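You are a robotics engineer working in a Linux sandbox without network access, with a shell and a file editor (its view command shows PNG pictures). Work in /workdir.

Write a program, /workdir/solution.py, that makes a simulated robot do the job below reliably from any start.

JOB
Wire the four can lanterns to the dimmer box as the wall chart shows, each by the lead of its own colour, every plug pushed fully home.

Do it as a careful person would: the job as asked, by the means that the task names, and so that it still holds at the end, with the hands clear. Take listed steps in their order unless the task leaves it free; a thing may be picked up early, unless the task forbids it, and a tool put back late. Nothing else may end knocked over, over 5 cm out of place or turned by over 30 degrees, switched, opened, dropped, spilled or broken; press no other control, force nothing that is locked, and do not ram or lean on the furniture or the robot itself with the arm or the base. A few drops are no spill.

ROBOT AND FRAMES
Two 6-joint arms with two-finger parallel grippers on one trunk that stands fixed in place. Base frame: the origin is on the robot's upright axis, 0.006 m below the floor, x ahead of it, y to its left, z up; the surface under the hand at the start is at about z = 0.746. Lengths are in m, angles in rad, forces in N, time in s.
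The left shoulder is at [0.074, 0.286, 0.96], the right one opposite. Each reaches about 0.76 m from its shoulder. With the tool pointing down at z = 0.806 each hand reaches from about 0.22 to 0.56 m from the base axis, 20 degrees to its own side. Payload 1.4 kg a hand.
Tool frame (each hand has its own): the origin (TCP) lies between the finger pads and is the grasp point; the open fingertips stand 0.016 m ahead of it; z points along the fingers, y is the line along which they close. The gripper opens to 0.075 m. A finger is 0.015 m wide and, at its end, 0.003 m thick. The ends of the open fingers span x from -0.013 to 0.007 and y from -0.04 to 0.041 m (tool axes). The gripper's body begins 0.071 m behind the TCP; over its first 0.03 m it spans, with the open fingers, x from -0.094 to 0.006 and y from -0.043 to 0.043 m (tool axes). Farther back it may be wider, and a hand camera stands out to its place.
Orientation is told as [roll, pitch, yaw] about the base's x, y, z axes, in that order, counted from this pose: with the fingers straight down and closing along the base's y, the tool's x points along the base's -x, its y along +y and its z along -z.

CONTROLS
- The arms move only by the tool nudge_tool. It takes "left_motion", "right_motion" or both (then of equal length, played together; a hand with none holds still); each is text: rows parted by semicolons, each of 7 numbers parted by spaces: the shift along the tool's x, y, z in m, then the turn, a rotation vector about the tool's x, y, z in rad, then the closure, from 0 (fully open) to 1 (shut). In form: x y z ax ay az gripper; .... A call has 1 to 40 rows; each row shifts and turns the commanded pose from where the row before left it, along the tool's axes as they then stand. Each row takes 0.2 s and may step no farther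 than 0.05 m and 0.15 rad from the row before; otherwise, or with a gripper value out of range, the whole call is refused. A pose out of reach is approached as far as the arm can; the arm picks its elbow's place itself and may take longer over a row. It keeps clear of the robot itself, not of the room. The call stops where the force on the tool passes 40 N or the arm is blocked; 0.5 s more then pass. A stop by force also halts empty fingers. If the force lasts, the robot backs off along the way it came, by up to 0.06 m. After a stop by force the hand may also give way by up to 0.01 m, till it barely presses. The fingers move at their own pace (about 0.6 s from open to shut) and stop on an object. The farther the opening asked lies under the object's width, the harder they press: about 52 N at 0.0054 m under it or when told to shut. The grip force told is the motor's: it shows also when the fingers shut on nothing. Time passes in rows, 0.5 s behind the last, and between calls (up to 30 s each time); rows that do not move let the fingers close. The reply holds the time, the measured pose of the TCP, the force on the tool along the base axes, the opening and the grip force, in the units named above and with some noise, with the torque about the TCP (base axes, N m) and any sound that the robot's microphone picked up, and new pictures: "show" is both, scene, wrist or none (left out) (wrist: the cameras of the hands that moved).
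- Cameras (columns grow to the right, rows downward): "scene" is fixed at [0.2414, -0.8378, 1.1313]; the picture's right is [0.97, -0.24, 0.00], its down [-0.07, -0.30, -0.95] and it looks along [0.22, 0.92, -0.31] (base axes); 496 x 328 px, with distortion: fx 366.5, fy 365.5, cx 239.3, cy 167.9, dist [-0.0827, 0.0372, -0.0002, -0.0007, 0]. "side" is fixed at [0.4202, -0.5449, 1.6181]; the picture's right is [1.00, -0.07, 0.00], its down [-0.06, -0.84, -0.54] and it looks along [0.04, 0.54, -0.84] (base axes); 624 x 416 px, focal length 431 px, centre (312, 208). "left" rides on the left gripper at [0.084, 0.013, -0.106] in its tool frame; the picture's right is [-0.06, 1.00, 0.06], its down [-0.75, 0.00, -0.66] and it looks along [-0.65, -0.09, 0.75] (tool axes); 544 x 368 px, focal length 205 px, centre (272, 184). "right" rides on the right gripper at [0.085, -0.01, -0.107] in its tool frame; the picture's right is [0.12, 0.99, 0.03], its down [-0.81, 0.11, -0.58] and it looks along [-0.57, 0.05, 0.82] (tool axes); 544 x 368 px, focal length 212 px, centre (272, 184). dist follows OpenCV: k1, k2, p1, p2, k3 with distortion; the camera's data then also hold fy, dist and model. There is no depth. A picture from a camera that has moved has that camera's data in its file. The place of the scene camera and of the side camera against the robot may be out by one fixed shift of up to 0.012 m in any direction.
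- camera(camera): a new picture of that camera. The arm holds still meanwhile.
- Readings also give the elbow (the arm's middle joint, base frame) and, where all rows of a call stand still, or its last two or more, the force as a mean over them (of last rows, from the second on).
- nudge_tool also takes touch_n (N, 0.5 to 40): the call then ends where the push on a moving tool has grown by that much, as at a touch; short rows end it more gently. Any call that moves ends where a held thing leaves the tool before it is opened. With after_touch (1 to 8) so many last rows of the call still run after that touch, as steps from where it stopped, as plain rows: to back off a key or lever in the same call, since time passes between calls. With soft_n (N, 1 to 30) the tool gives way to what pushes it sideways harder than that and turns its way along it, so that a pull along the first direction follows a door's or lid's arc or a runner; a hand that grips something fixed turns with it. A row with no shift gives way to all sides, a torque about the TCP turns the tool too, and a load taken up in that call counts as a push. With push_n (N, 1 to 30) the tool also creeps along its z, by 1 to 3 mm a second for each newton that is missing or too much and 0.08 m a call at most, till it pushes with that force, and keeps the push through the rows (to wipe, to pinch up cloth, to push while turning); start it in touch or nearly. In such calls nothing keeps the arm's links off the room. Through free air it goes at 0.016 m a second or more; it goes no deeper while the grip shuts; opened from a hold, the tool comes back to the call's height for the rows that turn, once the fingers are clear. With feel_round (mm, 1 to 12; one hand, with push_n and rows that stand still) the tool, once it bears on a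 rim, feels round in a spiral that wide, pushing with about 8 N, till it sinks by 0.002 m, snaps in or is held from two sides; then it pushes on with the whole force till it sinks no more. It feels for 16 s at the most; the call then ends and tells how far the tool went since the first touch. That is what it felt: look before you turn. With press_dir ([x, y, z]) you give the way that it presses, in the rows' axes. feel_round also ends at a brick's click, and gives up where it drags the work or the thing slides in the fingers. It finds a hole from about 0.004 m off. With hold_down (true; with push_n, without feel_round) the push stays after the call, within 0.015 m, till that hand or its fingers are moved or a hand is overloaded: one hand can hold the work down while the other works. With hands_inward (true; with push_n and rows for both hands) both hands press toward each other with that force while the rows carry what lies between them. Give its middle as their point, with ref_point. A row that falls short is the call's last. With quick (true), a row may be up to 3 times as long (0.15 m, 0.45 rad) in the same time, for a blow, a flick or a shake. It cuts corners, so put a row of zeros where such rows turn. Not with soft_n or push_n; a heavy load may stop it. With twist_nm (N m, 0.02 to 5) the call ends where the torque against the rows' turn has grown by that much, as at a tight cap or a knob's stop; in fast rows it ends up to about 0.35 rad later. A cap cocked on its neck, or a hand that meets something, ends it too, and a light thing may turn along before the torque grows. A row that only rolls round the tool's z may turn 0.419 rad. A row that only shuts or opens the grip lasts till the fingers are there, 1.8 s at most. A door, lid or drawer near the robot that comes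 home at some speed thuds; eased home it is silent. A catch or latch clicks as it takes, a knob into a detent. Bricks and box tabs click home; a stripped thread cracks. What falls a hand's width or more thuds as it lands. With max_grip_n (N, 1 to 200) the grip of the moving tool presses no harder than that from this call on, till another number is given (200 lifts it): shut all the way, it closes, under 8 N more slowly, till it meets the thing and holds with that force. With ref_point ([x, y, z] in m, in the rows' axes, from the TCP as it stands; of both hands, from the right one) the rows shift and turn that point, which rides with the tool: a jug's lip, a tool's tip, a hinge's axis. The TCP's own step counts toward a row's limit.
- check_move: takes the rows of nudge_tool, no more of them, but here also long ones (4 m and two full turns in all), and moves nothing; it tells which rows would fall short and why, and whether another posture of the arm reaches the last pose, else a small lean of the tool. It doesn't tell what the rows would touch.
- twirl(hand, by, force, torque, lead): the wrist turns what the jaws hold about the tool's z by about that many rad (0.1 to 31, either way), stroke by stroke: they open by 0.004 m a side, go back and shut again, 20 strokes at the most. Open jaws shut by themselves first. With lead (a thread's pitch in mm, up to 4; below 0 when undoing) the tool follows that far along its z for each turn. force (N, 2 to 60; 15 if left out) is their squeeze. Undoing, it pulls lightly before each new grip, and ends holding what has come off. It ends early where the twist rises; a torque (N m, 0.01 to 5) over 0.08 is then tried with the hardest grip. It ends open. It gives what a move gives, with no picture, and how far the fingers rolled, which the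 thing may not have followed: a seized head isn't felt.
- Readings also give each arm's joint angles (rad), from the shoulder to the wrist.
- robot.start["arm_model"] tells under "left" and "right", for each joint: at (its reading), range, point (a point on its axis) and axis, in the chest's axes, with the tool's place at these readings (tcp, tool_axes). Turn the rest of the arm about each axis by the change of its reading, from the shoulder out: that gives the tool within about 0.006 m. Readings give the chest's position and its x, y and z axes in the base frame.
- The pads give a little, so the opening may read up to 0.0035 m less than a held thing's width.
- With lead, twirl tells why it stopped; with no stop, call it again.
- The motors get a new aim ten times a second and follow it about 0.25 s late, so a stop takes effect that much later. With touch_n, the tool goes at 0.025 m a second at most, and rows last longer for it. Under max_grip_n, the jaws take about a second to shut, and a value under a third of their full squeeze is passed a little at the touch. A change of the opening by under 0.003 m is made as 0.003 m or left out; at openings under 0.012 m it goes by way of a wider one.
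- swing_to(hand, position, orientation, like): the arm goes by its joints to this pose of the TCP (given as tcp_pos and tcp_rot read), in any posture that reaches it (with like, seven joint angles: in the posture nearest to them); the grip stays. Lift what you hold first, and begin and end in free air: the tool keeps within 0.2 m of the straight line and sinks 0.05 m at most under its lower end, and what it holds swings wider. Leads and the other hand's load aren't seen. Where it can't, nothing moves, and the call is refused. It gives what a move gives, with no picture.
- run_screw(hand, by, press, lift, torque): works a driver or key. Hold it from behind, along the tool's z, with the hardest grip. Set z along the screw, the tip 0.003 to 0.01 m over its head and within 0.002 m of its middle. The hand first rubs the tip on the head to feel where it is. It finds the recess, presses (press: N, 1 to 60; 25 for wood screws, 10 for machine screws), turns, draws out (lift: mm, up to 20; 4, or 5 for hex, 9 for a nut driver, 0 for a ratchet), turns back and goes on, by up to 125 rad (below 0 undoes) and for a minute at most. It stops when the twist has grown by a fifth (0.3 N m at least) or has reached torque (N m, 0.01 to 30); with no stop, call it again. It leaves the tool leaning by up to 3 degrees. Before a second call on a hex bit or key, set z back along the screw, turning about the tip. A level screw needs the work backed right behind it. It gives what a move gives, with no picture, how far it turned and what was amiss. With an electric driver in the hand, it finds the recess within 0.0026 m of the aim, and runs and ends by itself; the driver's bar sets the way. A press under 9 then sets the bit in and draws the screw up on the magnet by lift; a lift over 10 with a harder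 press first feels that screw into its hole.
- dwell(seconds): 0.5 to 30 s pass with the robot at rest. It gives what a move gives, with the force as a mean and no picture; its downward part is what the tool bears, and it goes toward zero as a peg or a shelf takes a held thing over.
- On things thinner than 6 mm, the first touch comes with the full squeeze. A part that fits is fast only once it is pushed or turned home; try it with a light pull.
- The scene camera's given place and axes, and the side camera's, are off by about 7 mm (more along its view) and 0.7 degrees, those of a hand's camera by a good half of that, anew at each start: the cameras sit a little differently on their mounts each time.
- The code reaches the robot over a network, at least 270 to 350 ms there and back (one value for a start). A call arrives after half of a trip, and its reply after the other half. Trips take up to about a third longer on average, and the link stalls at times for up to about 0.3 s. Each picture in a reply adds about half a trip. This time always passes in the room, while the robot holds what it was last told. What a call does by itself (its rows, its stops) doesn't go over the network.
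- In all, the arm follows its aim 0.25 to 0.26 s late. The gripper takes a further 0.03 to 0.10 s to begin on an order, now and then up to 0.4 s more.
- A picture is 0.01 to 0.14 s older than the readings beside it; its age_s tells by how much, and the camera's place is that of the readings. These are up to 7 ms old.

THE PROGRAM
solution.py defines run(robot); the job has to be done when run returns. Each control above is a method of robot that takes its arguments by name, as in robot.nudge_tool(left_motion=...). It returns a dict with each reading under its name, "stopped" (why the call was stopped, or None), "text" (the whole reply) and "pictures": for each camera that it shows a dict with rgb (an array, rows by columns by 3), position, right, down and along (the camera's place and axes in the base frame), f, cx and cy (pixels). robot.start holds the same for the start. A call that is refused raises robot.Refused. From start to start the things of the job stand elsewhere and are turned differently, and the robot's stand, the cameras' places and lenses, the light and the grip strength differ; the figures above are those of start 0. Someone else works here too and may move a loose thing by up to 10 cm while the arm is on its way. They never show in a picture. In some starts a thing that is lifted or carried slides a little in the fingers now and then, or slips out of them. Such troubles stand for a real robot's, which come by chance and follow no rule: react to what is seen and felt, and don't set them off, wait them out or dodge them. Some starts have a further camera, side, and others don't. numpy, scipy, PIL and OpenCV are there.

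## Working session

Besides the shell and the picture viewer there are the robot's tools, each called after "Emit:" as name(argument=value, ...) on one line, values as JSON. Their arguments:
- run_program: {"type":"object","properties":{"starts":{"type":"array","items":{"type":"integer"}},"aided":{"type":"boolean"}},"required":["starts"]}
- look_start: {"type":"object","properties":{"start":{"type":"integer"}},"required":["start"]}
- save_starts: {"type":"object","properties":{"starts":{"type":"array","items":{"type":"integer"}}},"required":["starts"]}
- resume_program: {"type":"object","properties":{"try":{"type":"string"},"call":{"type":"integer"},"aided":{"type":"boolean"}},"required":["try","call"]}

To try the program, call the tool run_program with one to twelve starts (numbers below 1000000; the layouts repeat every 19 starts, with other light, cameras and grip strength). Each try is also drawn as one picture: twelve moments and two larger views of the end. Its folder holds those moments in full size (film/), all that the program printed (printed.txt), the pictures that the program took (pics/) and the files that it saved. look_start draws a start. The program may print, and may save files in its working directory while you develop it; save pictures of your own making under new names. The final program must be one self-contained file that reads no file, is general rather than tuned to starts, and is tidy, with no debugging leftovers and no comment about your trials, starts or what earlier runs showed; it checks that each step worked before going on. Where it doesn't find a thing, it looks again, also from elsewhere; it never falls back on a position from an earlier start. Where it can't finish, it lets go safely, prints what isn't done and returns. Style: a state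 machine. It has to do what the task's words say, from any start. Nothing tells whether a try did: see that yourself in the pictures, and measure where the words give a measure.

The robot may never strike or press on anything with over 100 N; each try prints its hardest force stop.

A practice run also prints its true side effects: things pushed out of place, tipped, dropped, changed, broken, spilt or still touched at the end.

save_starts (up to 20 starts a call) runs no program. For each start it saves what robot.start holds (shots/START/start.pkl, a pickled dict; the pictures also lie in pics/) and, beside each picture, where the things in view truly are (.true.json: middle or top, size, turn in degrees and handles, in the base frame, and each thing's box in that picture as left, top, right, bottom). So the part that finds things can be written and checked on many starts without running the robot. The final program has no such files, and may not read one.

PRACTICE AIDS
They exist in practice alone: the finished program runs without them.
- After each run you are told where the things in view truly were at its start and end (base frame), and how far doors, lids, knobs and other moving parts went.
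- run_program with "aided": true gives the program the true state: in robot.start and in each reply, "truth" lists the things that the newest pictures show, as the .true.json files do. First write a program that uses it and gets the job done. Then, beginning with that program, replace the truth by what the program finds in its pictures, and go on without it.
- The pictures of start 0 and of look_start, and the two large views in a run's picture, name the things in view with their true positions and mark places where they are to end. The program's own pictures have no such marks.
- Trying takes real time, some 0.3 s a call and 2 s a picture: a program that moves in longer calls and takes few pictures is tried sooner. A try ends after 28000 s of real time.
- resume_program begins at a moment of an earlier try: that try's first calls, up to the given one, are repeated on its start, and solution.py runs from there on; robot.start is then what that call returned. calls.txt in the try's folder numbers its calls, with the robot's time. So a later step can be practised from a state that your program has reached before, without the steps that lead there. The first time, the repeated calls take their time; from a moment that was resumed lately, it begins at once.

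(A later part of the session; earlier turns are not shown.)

```bash
cd /workdir && cat src/p7_machine.py
```

```text
# ---------------------------------------------------------------- the state machine

# Where the right hand looks from (place, heading, lean); the left hand mirrors them.
REST = ((0.3, -0.43, 0.98), 0.35, 0.15)
OVERVIEWS = (((0.25, -0.21, 0.96), 0, -0.12), ((0.47, -0.24, 0.98), 1.2, 0.2), REST)
MORE_VIEWS = (((0.45, -0.36, 1.04), 0, 0.3), ((0.45, -0.14, 1.04), 0.1, 0.35), ((0.35, -0.13, 0.9), 0.1, 0.6))
SURVEY_VIEWS = (*MORE_VIEWS[:2], ((0.42, -0.16, 1.0), 0, 0.85), MORE_VIEWS[2], ((0.27, -0.17, 0.97), 0, 0), REST,
                ((0.33, -0.45, 0.92), 0.5, 0.45))
CHART_VIEWS = (((0.44, -0.1, 1.09), 0.05, 1.05), ((0.42, -0.25, 1.07), 0.1, 0.85), ((0.47, -0.05, 1.13), 0.2, 1.25))

# The push on a plug, onward and downward. The downward part keeps the socket's holder from sliding away;
# it grows late, since much of it cocks the plug between the fingers.
PUSHES = np.array([(3, 2), (4.5, 3.5), (6, 7), (8, 7.5), (10, 8.5), (12, 9.5), (14, 12), (16, 16), (18, 19)])
SWEEP = np.linspace(0.008, -0.011, 24)  # the heights over a hole at which the pin feels for it
SIGHT = np.array([1, 0, -0.3])  # about the way that the camera looks at a socket, and so misjudges its place
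ASIDE = 0.003  # how much farther to one side the pin feels for a hole that it has missed
LAG = 0.015  # how far a lead may hold the hand back before it counts as snagged
SLIM = 0.007  # the least opening that does not pinch a lead
SHORT, LOOSE = 0.0045, 0.012  # from what gap on a plug is not home even if it has snapped in, and not in at all
MOST_ERRANDS, MOST_SETBACKS = 45, 25


class State(Enum):
    SURVEY = auto()
    READ_CHART = auto()
    LOOK = auto()
    CHOOSE = auto()
    SHOVE_BOX = auto()
    LIFT_LANTERN = auto()
    PICK = auto()
    REGRIP = auto()
    LINE_UP = auto()
    FIND_FACE = auto()
    FIND_HOLE = auto()
    PUSH_HOME = auto()
    BACK_OFF = auto()
    LAY = auto()
    LOWER = auto()
    LET_GO = auto()
    UNHOOK = auto()
    WITHDRAW = auto()
    RECOVER = auto()
    FINISH = auto()


def drawn_back(tool):
    return shift(0.02 * Z) @ tool @ shift(-0.015 * Z)


class Wiring:
    """The job. Each state is the method of its name, which checks its step and gives the next state."""

    def __init__(self, robot):
        self.robot, self.scene = robot, Scene(table=0.741)
        self.planner = Planner(self.scene)
        self.arms = {hand: Arm(robot, hand, self.scene) for hand in HANDS}
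        self.errand = self.mouth = self.failed = None
        self.gripped = None  # the pose of what is held, in the tool's axes, as it was taken
        self.slides = []  # how far the pictures since have shown it to be from there
        self.parting = None  # the tool's pose just clear of what it has let go
        self.snags, self.alarms = Counter(), Counter()
        self.setbacks = self.errands = self.fruitless = self.misses = self.aside = self.hooks = 0

    def run(self):
        state = State.SURVEY
        while state:
            try:
                state = getattr(self, state.name.lower())()
            except (Setback, self.robot.Refused) as setback:
                print(f"{state.name}: {setback}")
                self.failed, self.setbacks = state, self.setbacks + 1
                state = State.RECOVER if self.setbacks < MOST_SETBACKS + 5 else State.FINISH

    # -- moving and looking

    @property
    def arm(self):
        return self.arms[self.errand.hand]

    def view(self, arm):
        other = next(one for one in self.arms.values() if one is not arm)
        hulls = arm_hulls(other.hand, other.q, other.opening, self.scene.mounts[other.hand])
        picture = self.robot.camera(camera=arm.hand)["pictures"][arm.hand]
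        return self.scene.set_camera(View(picture, arm.hand, arm.readings, arm.opening, hulls))

    def glance(self, loose=None, marks=0):
        """A view from the working hand. What is near must stand as before, the loose thing show so many marks."""
        scene, view = self.scene, self.view(self.arm)
        scene.orient([view])
        sightings = scene.track([view], [loose])
        for thing in scene.standing:
            near = length(thing.place - view.eye) < 0.3
            if near and thing.missing(sightings, 12, 0.4) and self.alarms[thing.whereabouts] < 2:
                self.alarms[thing.whereabouts] += 1
                raise Setback(f"the {thing} has been moved")
        if marks and len(loose.agreed(s for s in sightings if s.noise == MARK_NOISE)) < 2 * marks:
            raise Setback(f"the {loose} does not show its socket")
        return view

    def felt(self, view, pose):
        """A pose seen in the newest view, as the arm's own readings would have it."""
        return self.arm.tool @ np.linalg.inv(view.tool) @ pose

    def travel(self, arm, pose, stride=0.04, lag=None):
        """Brings an empty hand to a pose by a free way."""
        route = self.planner.route(arm.hand, arm.q, arm.solve(pose), arm.opening, self.scene.obstacles())
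        arm.follow(route, stride, lag)

    def viewpoint(self, hand, spot):
        (x, y, z), heading, lean = spot
        return tool_pose((x, -SIDE[hand] * y, z), -SIDE[hand] * heading, lean)

    def in_turn(self):
        """The arms, the one that is more in the other's way first."""
        return sorted(self.arms.values(), key=lambda arm: SIDE[arm.hand] * place_of(arm.tool)[1])

    def tour(self, spots):
        """Each hand in turn takes a picture from each spot and goes back to rest."""
        views = []
        for arm in self.in_turn():
            for spot in spots:
                self.travel(arm, self.viewpoint(arm.hand, spot))
                views.append(self.view(arm))
            self.rest(arm)
        return views

    def rest(self, arm):
        pose = self.viewpoint(arm.hand, REST)
        if length(place_of(pose - arm.tool)) > 0.03:
            self.travel(arm, pose)

    # -- holding

    @property
    def held(self):
        """The pose of what is held, in the tool's axes."""
        rise, pitch = np.median(self.slides[-3:] or [(0, 0)], 0)
        return self.gripped @ shift(rise * Z) @ turn("y", pitch)

    @property
    def holding(self):
        least, most = self.errand.thing.WIDTHS
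        return least < self.arm.opening < most

    def check_hold(self, view=None):
        thing = self.errand.thing
        if not self.holding:
            raise Setback(f"the {thing} is not in the hand")
        if view:
            slide = self.scene.held_plug(view, thing.colour, self.gripped)
            if slide is None:
                raise Setback(f"the {thing} is not held well")
            self.slides.append(slide)

    def close_in(self, pose):
        """Opens the hand, brings it to this pose near the errand's thing, and tells where that is."""
        scene, thing = self.scene, self.errand.thing
        self.arm.set_fingers(self.errand.opening)
        self.travel(self.arm, pose)
        view = self.glance(thing)
        if isinstance(thing, Plug):
            if not scene.follow_plug(view, thing):
                raise Setback(f"the {thing} is not where it was")
            if thing.sense(view, scene.hidden(view, thing)) < Plug.REVERSED:
                raise Setback(f"the {thing} lies the other way round")
        return self.felt(view, thing.pose)

    def grasp(self, pose, sink):
        """Brings the fingers down astride a plug or a lead, again if they land off it, and shuts them."""
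        arm, errand = self.arm, self.errand
        target = shift(-sink * Z) @ pose @ errand.grip
        for _ in range(4):
            arm.move(shift(0.021 * Z) @ target, target, stride=0.01)
            off = errand.grip @ np.linalg.inv(arm.tool) @ pose
            if (abs(place_of(off) - 0.0007 * X) < (0.004, errand.opening / 2 - 0.005, 0.0065)).all():
                break
            target = shift(0.7 * pose[:3, :2] @ place_of(off)[:2]) @ target
        else:
            raise Setback(f"the fingers do not get astride the {errand.thing}")
        self.shut(np.linalg.inv(errand.grip) @ shift(place_of(off) * X) @ turn("y", rotation_of(off)[1]))

    def shut(self, gripped):
        self.gripped, self.slides, self.scene.close_ups = gripped, [], []
        self.arm.set_fingers(0, self.errand.thing.SQUEEZE)
        self.check_hold()

    def carry(self, pose):
        """Brings what is held to a pose by a free way. A lead that has snagged before gets a harder tug."""
        scene, arm, thing = self.scene, self.arm, self.errand.thing
        floor, tether, lag = 0, None, None
        if not isinstance(thing, Lantern):
            floor, tether, lag = 0.025, scene.lead_from(thing)[-1], LAG * min(1 + self.snags[thing.colour], 4)
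        route = self.planner.route(arm.hand, arm.q, arm.solve(pose), arm.opening, scene.obstacles(thing),
                                   apply(self.held, thing.footprint()), floor, tether)
        self.snags[thing.colour] += 1
        arm.follow(route, 0.025, lag)
        self.snags[thing.colour] -= 1
        self.check_hold()

    # -- plugging

    @property
    def tip(self):
        return apply(self.held, Plug.TIP * self.scene.scale * X)

    def reached(self):
        """Where the held plug's tip is, in the axes of the socket's mouth."""
        return apply(np.linalg.inv(self.mouth) @ self.arm.tool, self.tip)

    def in_hole(self, within):
        _, aside, above = self.reached()
        return self.arm.snapped or above < 0.012 and np.hypot(aside, min(0, above)) < within

    def plug_at(self, ahead, above=0.0, twist=0.0):
        """The tool's pose that brings the held plug's tip so far ahead of and above the socket's mouth."""
        plug = plug_before(self.mouth, self.scene.scale, ahead, above, self.errand.roll + twist)
        return plug @ np.linalg.inv(self.held)

    def sway(self, heights, force):
        """Leads the pin lightly over the socket's face, swaying it from side to side, and tells where it ends."""
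        forces = force * np.append(np.resize([1, 1, -1, -1], len(heights) - 1), 0)
        self.arm.press(self.plug_at(0, heights), self.tip,
                       PUSHES[0, 0] * self.mouth[:3, 0] + np.outer(forces, self.mouth[:3, 1]))
        return self.reached()

    def twist(self, before, after):
        """Rolls the plug to and fro where it is, while the push on it goes from one value to another."""
        ahead, *off = self.reached()
        poses = shift(self.mouth[:3, 1:3] @ off) @ self.plug_at(ahead, 0, TWIST * np.sin(np.arange(19) * np.pi / 3))
        pushes = before + np.outer(np.arange(1, 20).clip(0, 4) / 4, after - before)
        self.arm.press(poses, self.tip, pushes @ [self.mouth[:3, 0], -Z])

    # -- the states

    def survey(self):
        scene = self.scene
        firsts = {hand: View(self.robot.start["pictures"][hand], hand, arm.readings, arm.opening, [])
                  for hand, arm in self.arms.items() if hand not in scene.mounts}
        scene.mounts.update({hand: first.mount for hand, first in firsts.items()})
        for arm in self.in_turn() if firsts else ():
            arm.reset_aim()
            self.rest(arm)
            scene.mounts[arm.hand] = true_mount([firsts[arm.hand], self.view(arm)])
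            arm.set_fingers(0)
        if not scene.survey(self.tour(SURVEY_VIEWS)):
            raise Setback("the lanterns and the box were not all found")
        return State.LOOK if scene.chart else State.READ_CHART

    def read_chart(self):
        votes = np.zeros((4, 4))
        for spot in CHART_VIEWS:
            votes += sum(chart_votes(view, self.scene.table) for view in self.tour([spot]))
            (second, _), (first, order) = sorted((votes[range(4), order].sum(), order)
                                                 for order in itertools.permutations(range(4)))[-2:]
            if first > second + 0.3:
                self.scene.chart = {colour: place + 1 for colour, place in zip(COLOURS, order)}
                print("The chart shows these outlets:", self.scene.chart)
                return State.LOOK
        raise Setback("the chart could not be read")

    def look(self):
        scene, views = self.scene, []
        for spots in (OVERVIEWS, MORE_VIEWS):
            views += self.tour(spots)
            settled, gaps = scene.update(views), scene.gaps(views)
            scene.seated = [socket for socket, gap in gaps.items() if gap < LOOSE]
            scene.shallow = {socket: gaps[socket] for socket in scene.seated
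                             if gaps[socket] > (SHORT if socket in scene.snapped else 0)}
            scene.spot_plugs(views)
            doubt = self.failed or self.fruitless or scene.shallow or len(scene.seated) < len(gaps)
            if settled and not doubt and len(scene.plugs) == len(scene.pending):
                break
        scene.trace_leads(views)
        for arm in self.arms.values():
            arm.reset_aim()
        self.failed = None
        return State.CHOOSE

    def choose(self):
        scene = self.scene
        if not scene.undone or self.errands >= MOST_ERRANDS or self.setbacks >= MOST_SETBACKS:
            return State.FINISH
        self.errand = errand = self.planner.next_errand()
        if not errand:
            self.fruitless += 1
            return State.LOOK if self.fruitless < 3 else State.FINISH
        self.errands += 1
        self.fruitless = self.misses = self.aside = self.hooks = 0
        if errand.thing in scene.standing:
            return State.SHOVE_BOX if errand.thing is scene.box else State.LIFT_LANTERN
        if errand.socket and errand.socket.mate in scene.seated:
            self.planner.balks[errand.socket.colour] += 1
        return State.REGRIP if errand.socket in scene.seated else State.PICK

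    def shove_box(self):
        """Pushes high on the box's front, so that its front feet rise over the leads as it slides back."""
        def lean_on(force):
            arm.press(pose[None] @ grip, FINGERTIPS, force * (pose[:3, 0] + 0.3 * Z))
            return apply(arm.tool - pose @ grip, FINGERTIPS) @ pose[:3, 0]

        arm, box, grip = self.arm, self.errand.thing, self.errand.grip
        self.planner.failures[box.colour] += 1
        far, pose = length(place_of(self.errand.goal) - box.place), self.close_in(box.pose @ BOX_APPROACH @ grip)
        arm.move(pose @ shift((-0.012, 0, -0.01)) @ grip, pose @ grip)
        pose = pose @ shift(lean_on(5) * X)
        for push in range(6, 16):
            if lean_on(push) > 0.005:
                break
        path = pose @ shift(np.linspace(0 * X, (far - 0.02) * X, 16)) @ grip
        arm.press(path, FINGERTIPS, push * (pose[:3, 0] - 0.3 * Z))
        ahead, _, rise = place_of(np.linalg.inv(pose) @ arm.tool @ np.linalg.inv(grip)).clip(-0.012)
        arm.move(*pose @ shift([(ahead - back, 0, rise - 0.022) for back in (0.028, 0.05)]) @ grip, stride=0.005)
        return State.LOOK

    def lift_lantern(self):
        arm, lantern, grip = self.arm, self.errand.thing, self.errand.grip
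        self.planner.failures[lantern.colour] += 0.5
        pose = self.close_in(lantern.pose @ grip @ CAN_APPROACH)
        arm.move(pose @ grip @ shift(-0.05 * Z), pose @ grip)
        self.shut(np.linalg.inv(grip))
        self.gripped = np.linalg.inv(arm.tool) @ pose
        arm.bear(Lantern.WEIGHT)
        arm.move(shift(LIFT * Z) @ pose @ np.linalg.inv(self.held), stride=0.01)
        self.check_hold()
        self.planner.balks[lantern.colour] = 0
        return State.LAY

    def pick(self):
        arm, errand, thing = self.arm, self.errand, self.errand.thing
        attempt = thing.whereabouts, arm.hand
        self.planner.failures[attempt] += 0.5
        pose = self.close_in(shift(HOVER * Z) @ thing.pose @ errand.skew @ errand.grip)
        self.grasp(level(place_of(pose), heading_of(pose)) @ errand.skew, sink=0.004)
        arm.move(shift(HOVER * Z) @ arm.tool, stride=0.02)
        self.check_hold(self.view(arm) if errand.socket else None)
        if not errand.socket:
            return State.LAY
        cost, roll = self.planner.entry(errand.socket, arm.hand, np.linalg.inv(self.held), thing)
        self.planner.failures[errand.socket, arm.hand] += np.isinf(cost)
        if np.isfinite(cost):
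            errand.roll = roll
        elif length(rotation_of(self.held @ errand.grip)) > 0.15:
            raise Setback(f"the {thing} sits too awry in the hand")
        self.planner.failures[attempt] -= 0.5
        return State.LINE_UP

    def regrip(self):
        scene, errand, socket = self.scene, self.errand, self.errand.socket
        self.planner.failures[socket, errand.hand] += 0.5
        self.planner.regrips[socket, errand.hand] += 1
        pose = self.close_in(shift(HOVER * Z) @ errand.thing.pose @ errand.grip @ shift(-0.02 * Z))
        self.mouth = pose @ np.linalg.inv(errand.thing.pose) @ scene.socket_pose(socket)
        self.grasp(level(place_of(pose), heading_of(self.mouth)) @ turn("x", errand.roll), sink=0)
        return State.PUSH_HOME

    def line_up(self):
        scene, arm, socket = self.scene, self.arm, self.errand.socket
        self.planner.failures[socket, arm.hand] += 0.15
        self.mouth, off = scene.socket_pose(socket), np.zeros(3)
        marks = 2 if socket.on_box else self.planner.failures[socket, arm.hand] < 0.2
        for stop in APPROACH:
            first = stop is APPROACH[0]
            (self.carry if first else arm.move)(self.plug_at(*stop))
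            view = self.glance(scene.holder(socket), marks) if first else self.glance()
            self.check_hold(view)
            off = scene.socket_seen(view, socket, off)
            self.mouth = self.felt(view, shift(off) @ scene.socket_pose(socket)) @ shift(self.aside * Y)
        return State.FIND_FACE

    def find_face(self):
        """Feels for the socket's face just above the hole, since the pictures leave its distance in doubt."""
        self.arm.snapped = False
        self.scene.snapped.discard(self.errand.socket)
        self.arm.move(self.plug_at(0.002, SWEEP[0]))
        for _ in range(3):
            farther = self.sway(np.full(8, SWEEP[0]), 2.3)[0] - 0.0005
            self.mouth = self.mouth @ shift(farther * SIGHT)
            if abs(farther) < 0.006:
                return State.FIND_HOLE
        return State.BACK_OFF

    def find_hole(self):
        """Draws the pin down the face and, unless it sinks in, up and down again to feel whether it is caught."""
        if self.sway(SWEEP, 2.3)[0] < 0.0018:
            high, low = self.sway(SWEEP[::-1], 1.5), self.sway(SWEEP, 1.5)
            if high[2] - low[2] > 0.007:
                return State.BACK_OFF
        if self.in_hole(0.007):
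            self.twist(*PUSHES[:2])
        return State.PUSH_HOME if self.in_hole(0.007) else State.BACK_OFF

    def push_home(self):
        """Pushes ever harder till the plug snaps in and once more after that, or till its holder slides."""
        scene, arm, socket = self.scene, self.arm, self.errand.socket
        scene.rolls[socket] = self.errand.roll + np.pi / 4 * (arm.opening > Plug.ON_EDGE)
        start = self.reached()[0]
        for before, after in itertools.pairwise(PUSHES[1:]):
            snapped = arm.snapped
            self.twist(before, after)
            if not (self.in_hole(0.013) or socket in scene.seated):
                del scene.rolls[socket]
                return State.BACK_OFF
            if snapped or self.reached()[0] > start + 0.014:
                break
        return State.LET_GO

    def back_off(self):
        arm = self.arm
        arm.bear(0)
        ahead, *off = self.reached()
        poses = self.plug_at(ahead - np.arange(1, 7) * 0.004, 0, np.resize([TWIST, -TWIST, 0], 6))
        arm.move(*shift(self.mouth[:3, 1:3] @ off) @ poses)
        self.misses, self.aside = self.misses + 1, -ASIDE * np.sign(self.aside or off[0])
        if self.misses == 3:
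            raise Setback(f"the {self.errand.thing} does not find its socket")
        return State.LINE_UP

    def lay(self):
        thing = self.errand.thing
        pose = self.errand.goal @ np.linalg.inv(self.held)
        self.carry(shift((LIFT if isinstance(thing, Lantern) else HOVER) * Z) @ pose)
        self.arm.move(shift(-0.005 * Z) @ pose, stride=0.01)
        return State.LET_GO

    def lower(self):
        """Brings what is held straight down as far as there is room."""
        scene, arm, thing = self.scene, self.arm, self.errand.thing
        drop = place_of(arm.tool @ self.held)[2] - scene.table - thing.rest + 0.004
        q = inverse(arm.hand, raised(np.linspace(0, -drop, 30), arm.tool)[:, 0])
        room = self.planner.room(arm.hand, q, arm.opening, scene.obstacles(thing), apply(self.held, thing.footprint()))
        arm.follow(q[np.minimum.accumulate(room) >= min(room[0], 0)], 0.015)
        return State.LET_GO

    def let_go(self):
        scene, arm, thing = self.scene, self.arm, self.errand.thing
        holding = self.holding
        if arm.snapped:
            scene.snapped.add(self.errand.socket)
        arm.snapped = False
        arm.bear(0)
        pose, self.gripped = arm.tool @ self.held, None
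        if holding:
            thing.pose = level((*place_of(pose)[:2], scene.table + thing.rest), heading_of(pose))
        scene.plugs = [plug for plug in scene.plugs if plug is not thing]
        if isinstance(thing, Lantern):
            arm.set_fingers(WIDEST)
            arm.move(arm.tool @ CAN_APPROACH)
            return State.LOOK
        arm.set_fingers(RELEASE)
        noosed, self.parting = arm.opening < RELEASE - 0.0012, drawn_back(arm.tool)
        arm.move(self.parting)
        return State.UNHOOK if noosed else State.WITHDRAW

    def unhook(self):
        """Sheds a lead that has wound round the fingers: they widen its noose, close, and slip out of it."""
        arm = self.arm
        self.hooks += 1
        if length(place_of(arm.tool - self.parting)) > LAG:
            self.travel(arm, self.parting)
        arm.set_fingers(RELEASE)
        arm.set_fingers(SLIM)
        arm.move(drawn_back(arm.tool), stride=0.005)
        return State.WITHDRAW

    def withdraw(self):
        """Takes the empty hand up slowly, feeling whether a lead comes with it."""
        self.travel(self.arm, self.viewpoint(self.arm.hand, OVERVIEWS[0]), 0.014, LAG * max(self.hooks, 1))
        return State.LOOK

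    def recover(self):
        """Frees the hand: a plug is left in its socket, all else is laid where it can be taken again."""
        scene, errand = self.scene, self.errand
        for arm in (arm for arm in self.arms.values() if not arm.weight):
            arm.reset_aim()
        if self.failed is State.WITHDRAW and self.hooks < 3:
            return State.UNHOOK
        if self.gripped is None:
            return State.FINISH if self.setbacks >= MOST_SETBACKS else State.LOOK if scene.chart else State.SURVEY
        empty = self.arm.opening < Piece.WIDTHS[0]
        if empty or errand.socket in scene.seated or self.failed in (State.PUSH_HOME, State.LOWER, State.LET_GO):
            return State.LET_GO
        if self.failed in (State.PICK, State.LAY) or not self.holding or not errand.socket:
            return State.LOWER
        scene.leads[errand.thing.colour] = scene.drape(errand.thing, self.arm.tool @ self.held)
        source, errand.thing.pose = errand.thing.pose, self.arm.tool @ self.held
        berth = self.planner.carrying([errand], *self.planner.berths(errand.thing))
        self.errand = berth or replace(errand, goal=source, socket=None)
        return State.LAY

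    def finish(self):
        for arm in self.in_turn():
            try:
                arm.set_fingers(max(RELEASE, min(arm.opening + 0.015, WIDEST)))
                self.rest(arm)
            except (Setback, self.robot.Refused) as setback:
                print(f"The {arm.hand} hand is not clear: {setback}")
        for socket in self.scene.undone:
            print(f"Not done: the {socket.colour} lead is not home in the {'box' if socket.on_box else 'lantern'}.")
        if not self.scene.undone:
            print("All four lanterns are wired.")


def run(robot):
    Wiring(robot).run()
```

```bash
cd /workdir && cat src/p6_planner.py
```

```text
# ---------------------------------------------------------------- free ways for the arms


class Router:
    """Finds ways for the arms that touch nothing."""

    def __init__(self, scene):
        self.scene = scene

    def slack(self, hand, q):
        return slack_of(q - self.scene.offsets[hand])

    def room(self, hand, q, opening, things, load=None, floor=-1.0):
        """How far the arm and its load keep from the things, a floor, the trunk and the other arm's rest."""
        room = 2 * (self.slack(hand, q) - 0.035)
        reached = room > 0
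        if reached.any():
            q = q[reached]
            *hulls, forearm = arm_hulls(hand, q, opening, self.scene.mounts[hand])
            tool, read = forward(hand, q), forward(hand, q - self.scene.offsets[hand])
            points = np.concatenate(hulls + ([] if load is None else [apply(tool, load)]), 1)
            x, y, z = np.moveaxis(apply(read @ np.linalg.inv(tool), points), -1, 0)
            stand = corner_distance(x - 0.165, z - np.where(abs(y) < 0.19, 0.9, 1.0))
            gaps = [2 * stand, SIDE[hand] * y + 0.29, points[..., 2] - self.scene.table - floor]
            points = np.concatenate([points, forearm], 1)
            low, high = points.min((0, 1)) - 0.14, points.max((0, 1)) + 0.14
            gaps += [one.distance(points) for one in things if ((low < one.place) & (one.place < high))[:2].all()]
            room[reached] = np.min([room[reached], *(gap.min(1) for gap in gaps)], 0)
        return room

    def ways_out(self, hand, q, room, wanted):
        """Joint angles in free air that a short, straight move reaches."""
        pose = forward(hand, q)
        backs = [0 * X] + [far * way for far in (0.04, 0.1, 0.17) for way in (unit(np.cross(Z, pose[:3, 1])), -X)]
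        shifts = [back + up * Z for back in backs for up in (0, 0.025, 0.06, 0.11, 0.16, 0.22)]
        ends = inverse(hand, shift(shifts + [-0.04 * Z, 0.04 * X, 0.04 * X + 0.06 * Z]) @ pose)
        least = min(room(q[None], floor=-0.02)[0] - 0.001, wanted - 0.008)
        return [end for end in ends[room(ends) > wanted] if room(between(q, end, 0.01), floor=-0.02).min() > least]

    def route(self, hand, start, goal, opening, things, load=None, floor=0.025, tether=None):
        """Waypoints to the goal: out of the start, across, and in. A load stays low and near its tether."""
        def room(q, floor=floor):
            return self.room(hand, q, opening, things, load, floor)

        def cost(waypoints):
            path = np.array([start, *waypoints, goal])
            places = place_of(forward(hand, path))
            strain = 0 if tether is None else (length(places - tether) - 0.4).clip(0).sum()
            return (length(np.diff(path, axis=0) * LEVERS).sum() + 20 * strain
                    + (load is not None) * 3 * places[:, 2].max())

        places = np.array(list(itertools.product((0.32, 0.42), np.arange(-0.3, 0.31, 0.15), (0.08, 0.24))))
        headings = np.arctan2(places[:, 1] - 0.3 * SIDE[hand], places[:, 0])
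        vias, rooms = inverse(hand, tool_pose(places + self.scene.table * Z, headings, 0.7)), {}
        for wanted in (0.016, 0.008, 0.002):
            outs, ins = (self.ways_out(hand, q, room, wanted) for q in (start, goal))
            routes = [*itertools.product(outs, ins), *itertools.product(outs[::3], vias[room(vias) > wanted], ins[::3])]
            for waypoints in sorted(routes, key=cost):
                for a, b in itertools.pairwise(waypoints):
                    leg = a.tobytes() + b.tobytes()
                    if leg not in rooms:
                        rooms[leg] = room(between(a, b, 0.015)).min()
                    if rooms[leg] < wanted - 0.002:
                        break
                else:
                    return [*waypoints, goal]
        raise Setback(f"there is no free way for the {hand} arm")


# ---------------------------------------------------------------- planning

PLUG_LEANS = np.array([0.78, 0.7, 0.86])  # leans at which the gripper clears the cans and its camera the table
# How the fingers may come down on a thing: their opening, and how far they are swivelled and tilted against it.
SQUARE = [(0.032, 0, 0), (0.021, 0, 0), (0.021, 0, 0.3), (0.021, 0, -0.3)]
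ASKEW = [(0.034, swivel, 0) for swivel in (0.25, -0.25, 0.42, -0.42)]
ROLLS = np.array([0, 0.25, -0.25, 0.5, -0.5, 0.75, -0.75])
APPROACH = ((-0.03, 0.048), (-0.016, 0.02), (-0.005, 0.007))  # the pin's tip ahead of and above the socket's mouth
TWIST = 0.15
HOVER = 0.055  # how high the hand stays over what it takes or lays
RELEASE = 0.022  # the opening at which it lets a plug go
LIFT = 0.035  # how high it lifts a lantern
CAN_APPROACH, BOX_APPROACH = shift(-0.075 * Z), shift((-0.025, 0, 0.02))
FINGERTIPS = 0.015 * Z
LEAD_SPAN = 0.355  # how far a lead reaches between its bends behind the two plugs


@dataclass
class Errand:
    """Taking a thing with a grip, the tool's pose in the thing's axes, and bringing it to a goal or a socket."""
    hand: str
    thing: Thing
    grip: np.ndarray
    opening: float
    cost: float
    goal: np.ndarray = None
    socket: Socket = None
    roll: float = 0.0
    skew: np.ndarray = None  # how the shutting fingers turn the thing


def cheapest(errands):
    return min((one for one in errands if one and np.isfinite(one.cost)), key=lambda one: one.cost, default=None)


def dearer(errand, by, **changes):
    return errand and replace(errand, cost=errand.cost + by, **changes)


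def crowding(room, wanted):
    """A cost that grows as the room shrinks below what is wanted."""
    return np.clip(1 - room / wanted, 0, None) ** 2


def raised(heights, poses):
    return shift(np.outer(heights, Z))[:, None] @ poses


def plug_grip(lean, heading=0.0):
    return tool_pose(-0.003 * X, heading, lean) @ shift(-0.012 * Z)


def plug_before(mouth, scale, ahead, above=0.0, roll=0.0):
    """The pose of a plug whose tip is so far ahead of and above a socket's mouth."""
    lift, advance = np.multiply.outer(above, Z), np.multiply.outer(ahead - Plug.TIP * scale, X)
    return shift(lift) @ mouth @ turn("x", roll) @ shift(advance)


class Lane:
    """The room that the arms need at a place. Each hand has its ways of working there: joint angles, and a cost."""

    def __init__(self, place, mounts, ways):
        hulls = [arm_hulls(hand, np.nan_to_num(q), RELEASE, mounts[hand]) for hand, (q, _) in ways.items()]
        costs = np.concatenate([cost for _, cost in ways.values()])
        points = np.concatenate([np.concatenate(some, 2) for some in hulls]).reshape(len(costs), -1, 3)
        self.points, self.costs = np.float32(points[np.isfinite(costs)]), costs[np.isfinite(costs)]
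        self.place, self.hindrances = place, {}

    def blockage(self, things):
        """The least cost of working there among these things."""
        costs = self.costs
        for thing in things:
            key = thing.pose.tobytes()
            if key not in self.hindrances:
                room = thing.distance(self.points).min(1) if length(thing.place - self.place) < 0.3 else 1.0
                self.hindrances[key] = np.where(room > 0.006, 2 * crowding(room, 0.02), 4.5 - 10 * room)
            costs = costs + self.hindrances[key]
        return costs.min(initial=8)


class Planner(Router):
    """Chooses what to do next."""

    ANY_GRIPS = plug_grip(np.array([0.5, 0.2, 0.78, -0.1, -0.35])[:, None], np.array([0, np.pi])).reshape(-1, 4, 4)

    def __init__(self, scene):
        super().__init__(scene)
        self.failures, self.regrips, self.lanes, self.spans, self.havens = Counter(), Counter(), {}, {}, []
        self.balks = Counter()  # how often a lead's last plug has been taken for its socket as its lantern stands
        self.used = None  # two corners of the part of the table that was in use at first

    def next_errand(self):
        feet = np.vstack([apply(one.pose, one.footprint()) for one in self.scene.obstacles()])
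        self.used = self.used or (feet.min(0), feet.max(0))
        self.havens = self.scene.havens() if self.failures["box"] < 3 else []
        return (self.rearranging() or cheapest(map(self.shoving, self.havens))
                or cheapest(map(self.pressing, self.scene.shallow)) or self.forwarding())

    def delay(self, end):
        """How well a loose end can wait: short leads come first, those that are begun, and ends before the box."""
        scene = self.scene
        before_box = crowding(length(end.place - apply(scene.box.pose, -0.1 * X)), 0.25)
        return 2 * scene.span(end.colour) - 0.6 * (len(scene.sockets_for(end)) == 1) - 1.5 * before_box

    def forwarding(self):
        """The cheapest errand that brings a loose end to its socket, or to where it can be taken for that."""
        scene, best = self.scene, None
        for way, ends, extra in ((self.plugging, scene.plugs, 0), (self.staging, scene.plugs, 1.0),
                                 (self.dragging, scene.loose_ends(), 1.8)):
            for end in sorted(ends, key=self.delay):
                if not best or best.cost > self.delay(end) + 1.3 * extra:
                    best = cheapest([best, dearer(way(end), self.delay(end) + extra)])
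        return best

    # -- plugs

    def lead_room(self, colour, poses, opening):
        """How far the other leads keep from where the fingers close."""
        x, y, _ = np.moveaxis(abs(apply(np.linalg.inv(poses), self.scene.other_leads(colour))), -1, 0)
        return corner_distance(x - 0.013, y - opening / 2).min(-1)

    def grasps(self, thing, grips, angles):
        """The ways in which a hand can take a plug or a lead from the table with one of these grips."""
        found = []
        for hand, (opening, swivel, tilt) in itertools.product(HANDS, angles):
            skew = turn("z", swivel) @ turn("x", tilt)
            free = self.lead_room(thing.colour, thing.pose @ turn("z", swivel), opening)
            if free < -0.002:
                continue
            q = inverse(hand, raised((0, 0.025, HOVER), thing.pose @ skew @ grips))
            room = self.room(hand, q, opening, self.scene.obstacles(thing)).min(0)
            cost = (crowding(room, 0.008) + 0.4 * crowding(self.slack(hand, q).min(0), 0.2) + crowding(free, 0.008)
                    + 0.1 * (opening < 0.03) + 2.5 * swivel ** 2 + abs(tilt) + self.failures[thing.whereabouts, hand])
            found += [Errand(hand, thing, grips[i], opening, cost[i] + 0.03 * i, skew=skew)
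                      for i in np.flatnonzero(room > 0.002)]
        return sorted(found, key=lambda errand: errand.cost)

    def entering(self, mouth, hand, grip):
        """For each roll, the joint angles with which this grip brings a plug home, and how awkward they are."""
        stops = [(*stop, 0) for stop in APPROACH] + [(-0.002, 0.03, 0), (Plug.PIN, 0, TWIST), (Plug.PIN, 0, -TWIST)]
        q = inverse(hand, np.array([plug_before(mouth, self.scene.scale, ahead, above, ROLLS + twist) @ grip
                                    for ahead, above, twist in stops]))
        pushing = q[-2:] + yielding(hand, q[-2:], 16 * (mouth[:3, 0] - Z), apply(np.linalg.inv(grip), Plug.TIP * X))
        cost = 0.5 * crowding(self.slack(hand, q).min(0), 0.4) + 0.6 * ROLLS ** 2
        return q, np.where(self.slack(hand, pushing).min(0) > 0.03, cost, np.inf)

    def entry(self, socket, hand, grip, plug=None):
        """The cost of bringing a plug home with this grip, and the best roll for it."""
        q, cost = self.entering(self.scene.socket_pose(socket), hand, grip)
        room = self.room(hand, q, RELEASE, self.scene.obstacles(socket, plug), floor=0).min(0)
        cost = np.where(room > 0.003, cost + crowding(room, 0.012), np.inf)
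        return cost.min() + self.failures[socket, hand], ROLLS[cost.argmin()]

    def drawback(self, plug, socket):
        """The cost of using this plug for this socket: passing its other end, or laying its lead over loose plugs."""
        scene, lead = self.scene, self.scene.lead_from(plug)
        onward = place_of(scene.socket_pose(socket.mate) - scene.socket_pose(socket))
        crossed = len(scene.sockets_for(plug)) == 2 and (lead[-1] - lead[0]) @ onward < 0
        home = scene.plug_in(socket)
        curve = np.vstack([home.place, scene.drape(plug, home.pose)])
        gaps = [length((curve - one.place)[:, :2]).min() for one in scene.plugs if one.colour != plug.colour]
        return 3.5 * crossed + 3.5 * crowding(np.array(gaps), 0.07).sum()

    def looping(self, end, poses):
        """The cost of a last plug that points away from its socket's side: turning it there would loop its lead."""
        socket, *others = self.scene.sockets_for(end)
        mouth, first = (self.scene.socket_pose(one) for one in (socket, socket.mate))
        side = 0 if others else np.sign(place_of(mouth - first)[1])
        return 2 * (side * (heading_of(poses) - heading_of(mouth)) < -0.5)

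    def plugging(self, plug):
        """The errand that takes this plug straight to one of its sockets."""
        grasps = self.grasps(plug, plug_grip(PLUG_LEANS), SQUARE + ASKEW)
        grasps, errands = {(one.hand, one.grip.tobytes()): one for one in grasps[::-1]}.values(), []
        for socket in self.scene.sockets_for(plug):
            extra = self.drawback(plug, socket) + length(plug.place - place_of(self.scene.socket_pose(socket)))
            for errand in grasps:
                cost, roll = self.entry(socket, errand.hand, errand.grip, plug)
                errands.append(dearer(errand, cost + extra, socket=socket, roll=roll))
        return dearer(cheapest(errands), self.looping(plug, plug.pose))

    def pressing(self, socket):
        """The errand that takes a plug that sits short of home, to push it on."""
        errands = []
        for hand, grip in itertools.product(HANDS, plug_grip(PLUG_LEANS)):
            cost, roll = self.entry(socket, hand, grip)
            plug = self.scene.plug_in(socket)
            plug.pose = plug.known @ turn("x", roll) @ shift(-self.scene.shallow[socket] * X)
            errands.append(Errand(hand, plug, grip, RELEASE, cost, socket=socket, roll=roll))
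        return cheapest(one for one in errands if self.regrips[socket, one.hand] < 3)

    def table_places(self):
        height = self.scene.table + Plug.REST
        return np.array(list(itertools.product(np.arange(0.24, 0.52, 0.02), np.arange(-0.44, 0.45, 0.02), [height])))

    def prospects(self, end):
        """For each hand, the least cost of bringing a loose end home once it is in that hand."""
        return [min(min(self.entry(socket, hand, grip, end)[0] for grip in plug_grip(PLUG_LEANS))
                    + self.drawback(end, socket) for socket in self.scene.sockets_for(end)) for hand in HANDS]

    def onward(self, end, poses, prospects):
        """The cost of taking a plug to one of its sockets if it lay at about one of these poses."""
        best = np.inf
        for hand, prospect in zip(HANDS, prospects):
            q = inverse(hand, poses @ plug_grip(PLUG_LEANS[0]))
            room = self.room(hand, q, 0.032, self.scene.obstacles(end))
            cost = prospect + crowding(room, 0.04) + 0.7 * crowding(self.slack(hand, q), 0.6)
            best = np.minimum(best, np.where(room > 0.006, cost, np.inf))
        return best + self.looping(end, poses) + 1.5 * crowding(self.lead_room(end.colour, poses, 0.032), 0.025)

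    def berths(self, plug):
        """Poses on the table in which the springy lead would let this plug lie, and their costs."""
        lead, places = self.scene.lead_from(plug), self.table_places()
        root, behind = (lead[:int(far / LEAD_STEP)][-1] for far in (0.13, 0.19))
        chord, tangent = ((way[..., :2] @ (1, 1j)) for way in (places - root, root - behind + 0.001 * plug.pose[:3, 0]))
        bend = np.angle(chord / tangent)
        goals = level(places, np.angle(chord) + 0.4 * bend)
        strain = (8 * (length(plug.place - root) - abs(chord)).clip(0) + 0.3 * bend ** 2
                  + 10 * (length(places - lead[-1]) - self.reach(plug.colour)).clip(0))
        far = length(places - plug.place)
        onward = self.onward(plug, goals @ turn("z", -0.3 * bend), self.prospects(plug))
        return goals, far + crowding(far, 0.04) + strain + onward

    def reach(self, colour):
        """How far a plug can be taken from the other end of its lead."""
        return 0.6 if sum(plug.colour == colour for plug in self.scene.plugs) == 2 else 0.39 * self.scene.scale

    def carrying(self, grasps, goals, costs):
        """The cheapest errand that takes a thing by one of these grasps to one of these goals."""
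        order, best = np.argsort(costs)[:np.isfinite(costs).sum()], None
        for first, errand in itertools.product(range(0, min(len(order), 300), 50), grasps):
            some = order[first:first + 50]
            if not best or best.cost > errand.cost + costs[some[0]]:
                q = inverse(errand.hand, raised((0, HOVER), goals[some] @ errand.grip))
                free = some[self.room(errand.hand, q, 0.032, self.scene.obstacles(errand.thing)).min(0) > 0.012]
                best = cheapest([best, *(dearer(errand, costs[i], goal=goals[i], socket=None) for i in free[:1])])
        return best

    def staging(self, plug):
        """The errand that lays a plug where a hand can take it for one of its sockets."""
        grasps = self.grasps(plug, self.ANY_GRIPS, SQUARE + ASKEW[2:])
        return self.carrying(grasps, *self.berths(plug)) if grasps else None

    def dragging(self, end):
        """The errand that takes a lead near a loose end and draws that end, tail first, into the open."""
        scene, places, prospects, best = self.scene, self.table_places(), self.prospects(end), None
        handy = isinstance(end, Plug) and any(one.cost < 0.9 for one in self.grasps(end, self.ANY_GRIPS, SQUARE))
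        if np.isinf(prospects).all() or handy and self.staging(end):
            return None
        pull = places - end.place
        goals = level(places, np.arctan2(-pull[:, 1], -pull[:, 0]))
        for piece, along in scene.pieces(end):
            if best and best.cost < 6 * along:
                break
            grasps = [dearer(one, 2 * lean_of(one.grip) ** 2)
                      for one in self.grasps(piece, self.ANY_GRIPS, SQUARE[:2]) if one.cost < 1.2]
            if grasps:
                trail = along + Plug.TAIL
                costs = (6 * along + 10 * (piece.place[2] - scene.table) + 3 * abs(length(pull) - trail - 0.08)
                         + 0.5 * self.onward(end, goals @ shift(trail * X), prospects).clip(0, 4)
                         + 0.3 * wrap(heading_of(goals) - piece.heading) ** 2
                         + 20 * (length(places - scene.lead_from(end)[-1]) + trail - self.reach(end.colour)).clip(0))
                costs[length(pull) <= trail + 0.04] = np.inf
                best = cheapest([best, self.carrying(grasps, goals, costs)])
        return best

    # -- the box and the lanterns

    def shoving(self, haven):
        """The errand that pushes the box back with the tips of the open fingers."""
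        box, errands = self.scene.box, []
        for hand, lean in itertools.product(HANDS, (0.88, 0.8)):
            grip = tool_pose(np.array([-0.048, 0, 0.062]) * box.scale, 0.0, lean) @ shift(-FINGERTIPS)
            q = inverse(hand, np.array([box.pose @ BOX_APPROACH, haven.pose @ shift((0.01, 0, 0.035))]) @ grip)
            room = self.room(hand, q, WIDEST, self.scene.obstacles(box), floor=0).min()
            cost = crowding(room, 0.012) + crowding(self.slack(hand, q).min(), 0.5) - lean if room > 0.002 else np.inf
            errands.append(Errand(hand, box, grip, WIDEST, cost, haven.pose))
        return cheapest(errands)

    def lane_before(self, mouth):
        if mouth.tobytes() not in self.lanes:
            scene, ways = self.scene, {}
            plugs = [scene.plug_in(one) for one in SOCKETS if one.on_box and (scene.socket_pose(one) != mouth).any()]
            for hand in HANDS:
                q, cost = self.entering(mouth, hand, plug_grip(PLUG_LEANS[0]))
                q = q[[0, -2, -1]].swapaxes(0, 1)
                room = np.minimum(self.room(hand, q, RELEASE, []) - 0.02, self.room(hand, q, RELEASE, plugs) - 0.004)
                ways[hand] = q, np.where(room.min(1) > 0, cost, np.inf)
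            self.lanes[mouth.tobytes()] = Lane(place_of(mouth), scene.mounts, ways)
        return self.lanes[mouth.tobytes()]

    def lane_over(self, plug):
        if plug not in self.lanes:
            ways = {}
            for hand in HANDS:
                q = inverse(hand, raised((0, HOVER), plug.pose @ self.ANY_GRIPS)).swapaxes(0, 1)
                ways[hand] = q, np.where(self.room(hand, q, RELEASE, [self.scene.box]).min(1) > 0.002, 0, np.inf)
            self.lanes[plug] = Lane(plug.place, self.scene.mounts, ways)
        return self.lanes[plug]

    def trouble(self, scene):
        """How badly things stand: sockets or plugs that no hand gets at, leads short or pinned, the box hemmed in."""
        things, leads = {*scene.standing, *self.havens}, scene.other_leads(None)
        blocked = sum(self.lane_before(scene.socket_pose(socket))
                      .blockage(one for one in things if one.colour != scene.holder(socket).colour)
                      for socket in scene.pending if socket.on_box or socket.colour in scene.lanterns)
        penned = sum(0.5 * self.lane_over(plug).blockage(scene.lanterns.values()) / len(scene.sockets_for(plug)) ** 1.5
                     for plug in scene.plugs)
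        short = sum(60 * max(0, scene.span(colour) - self.spans[colour]) for colour in scene.lanterns)
        pinning = sum(one.distance(leads).min() < -0.005 for one in scene.lanterns.values())
        behind = sum(haven.distance(apply(one.pose, one.footprint())).min() < 0.003
                     for haven in self.havens for one in scene.lanterns.values())
        return blocked + penned + short + 3 * pinning + 4 * behind

    def longest_span(self, colour):
        """How far a lead may have to reach: less than now if its last plug will not go home."""
        scene = self.scene
        done = not any(socket.colour == colour for socket in scene.undone)
        if self.balks[colour] > 1 and not done:
            return scene.span(colour) - 0.04
        return max(LEAD_SPAN * scene.scale, done * scene.span(colour))

    def stands(self, lantern):
        """Free poses for a lantern within the part of the table that is in use, and their costs, cheapest first."""
        scene = self.scene
        steps = np.array([0, 0.015, 0.03, 0.045, 0.07, 0.1, 0.13, 0.16, 0.19, 0.22, 0.26, 0.3])
        moves = np.array(list(itertools.product(*[np.union1d(steps, -steps)] * 2, np.arange(-4, 5) * 0.42)))
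        far, turned = length(moves[:, :2]), abs(moves[:, 2])
        poses = level(lantern.place * (1, 1, 0) + moves * (1, 1, 0) + scene.table * Z, lantern.heading + moves[:, 2])
        feet = apply(poses, lantern.footprint())
        free = ((feet > self.used[0] - (0, 0.02, 1)) & (feet < self.used[1] + (0.005, 0.02, 1))).all((1, 2))
        way_out = apply(poses, np.outer((-0.07, -0.1, -0.1, -0.1), X)) - np.outer((0, 0, 0.04, 0.08), X)
        for other in scene.obstacles(lantern) + self.havens:
            free &= other.distance(feet).min(1) > 0.018
            free &= isinstance(other, Plug) or other.distance(way_out).min(1) > 0.005
        leads = scene.other_leads(None)
        lying = leads[(leads[:, 2] < scene.table + 0.015) | (lantern.distance(leads) > 0.06)]
        free &= abs(apply(np.linalg.inv(poses), lying)[..., :2]).max(2).min(1) > Lantern.BASE[0] * scene.scale + 0.011
        costs = (0.9 + 4 * abs(far - 0.03) + 0.3 * turned + 0.4 * ((far > 0.046) | (turned > 0.45))
                 + 1.5 * (scene.leads_behind(place_of(poses)) - scene.leads_behind(lantern.place)).clip(0)
                 + self.failures[lantern.colour])
        return sorted(zip(costs[free], poses[free]), key=lambda one: one[0])

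    def lifting(self, lantern, goal):
        """The errand that takes a lantern round its can, just under the rim, and sets it on a goal."""
        grips = tool_pose((Lantern.HEIGHT * lantern.scale - 0.025) * Z, np.radians(np.arange(-180, 180, 15))[:, None],
                          np.array([0.8, 0.55, 1.0, 1.15])).reshape(-1, 4, 4)
        poses = np.array([pose for end in (lantern.pose, goal)
                          for pose in (end @ grips @ CAN_APPROACH, *raised((0, LIFT), end @ grips))])
        errands = []
        for hand in HANDS:
            q = inverse(hand, poses)
            room = self.room(hand, q, WIDEST, self.scene.obstacles(lantern)).min(0)
            slack = self.slack(hand, np.vstack([q, q + yielding(hand, q, Lantern.WEIGHT * Z)])).min(0)
            cost = np.where((room > 0.008) & (slack > 0.05), crowding(room, 0.03) + crowding(slack, 0.6), np.inf)
            cost += 0.3 * abs(lean_of(grips) - 0.8)
            errands.append(Errand(hand, lantern, grips[cost.argmin()], WIDEST, 0.4 * cost.min(), goal))
        return cheapest(errands)

    def rearranging(self):
        """The errand that sets a lantern aside, if that takes more trouble away than it makes."""
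        scene, best = self.scene, None
        self.lanes, self.spans = {}, {colour: self.longest_span(colour) for colour in scene.lanterns}
        least = self.trouble(scene)
        for colour, lantern in scene.lanterns.items():
            rest = self.trouble(scene.with_lantern(colour, None))
            for cost, pose in self.stands(lantern) if rest + 0.8 < least else ():
                if rest + cost > least:
                    break
                cost += self.trouble(scene.with_lantern(colour, pose))
                errand = dearer(self.lifting(lantern, pose), cost) if cost < least else None
                if errand and errand.cost < least:
                    best, least = errand, errand.cost
        return best
```

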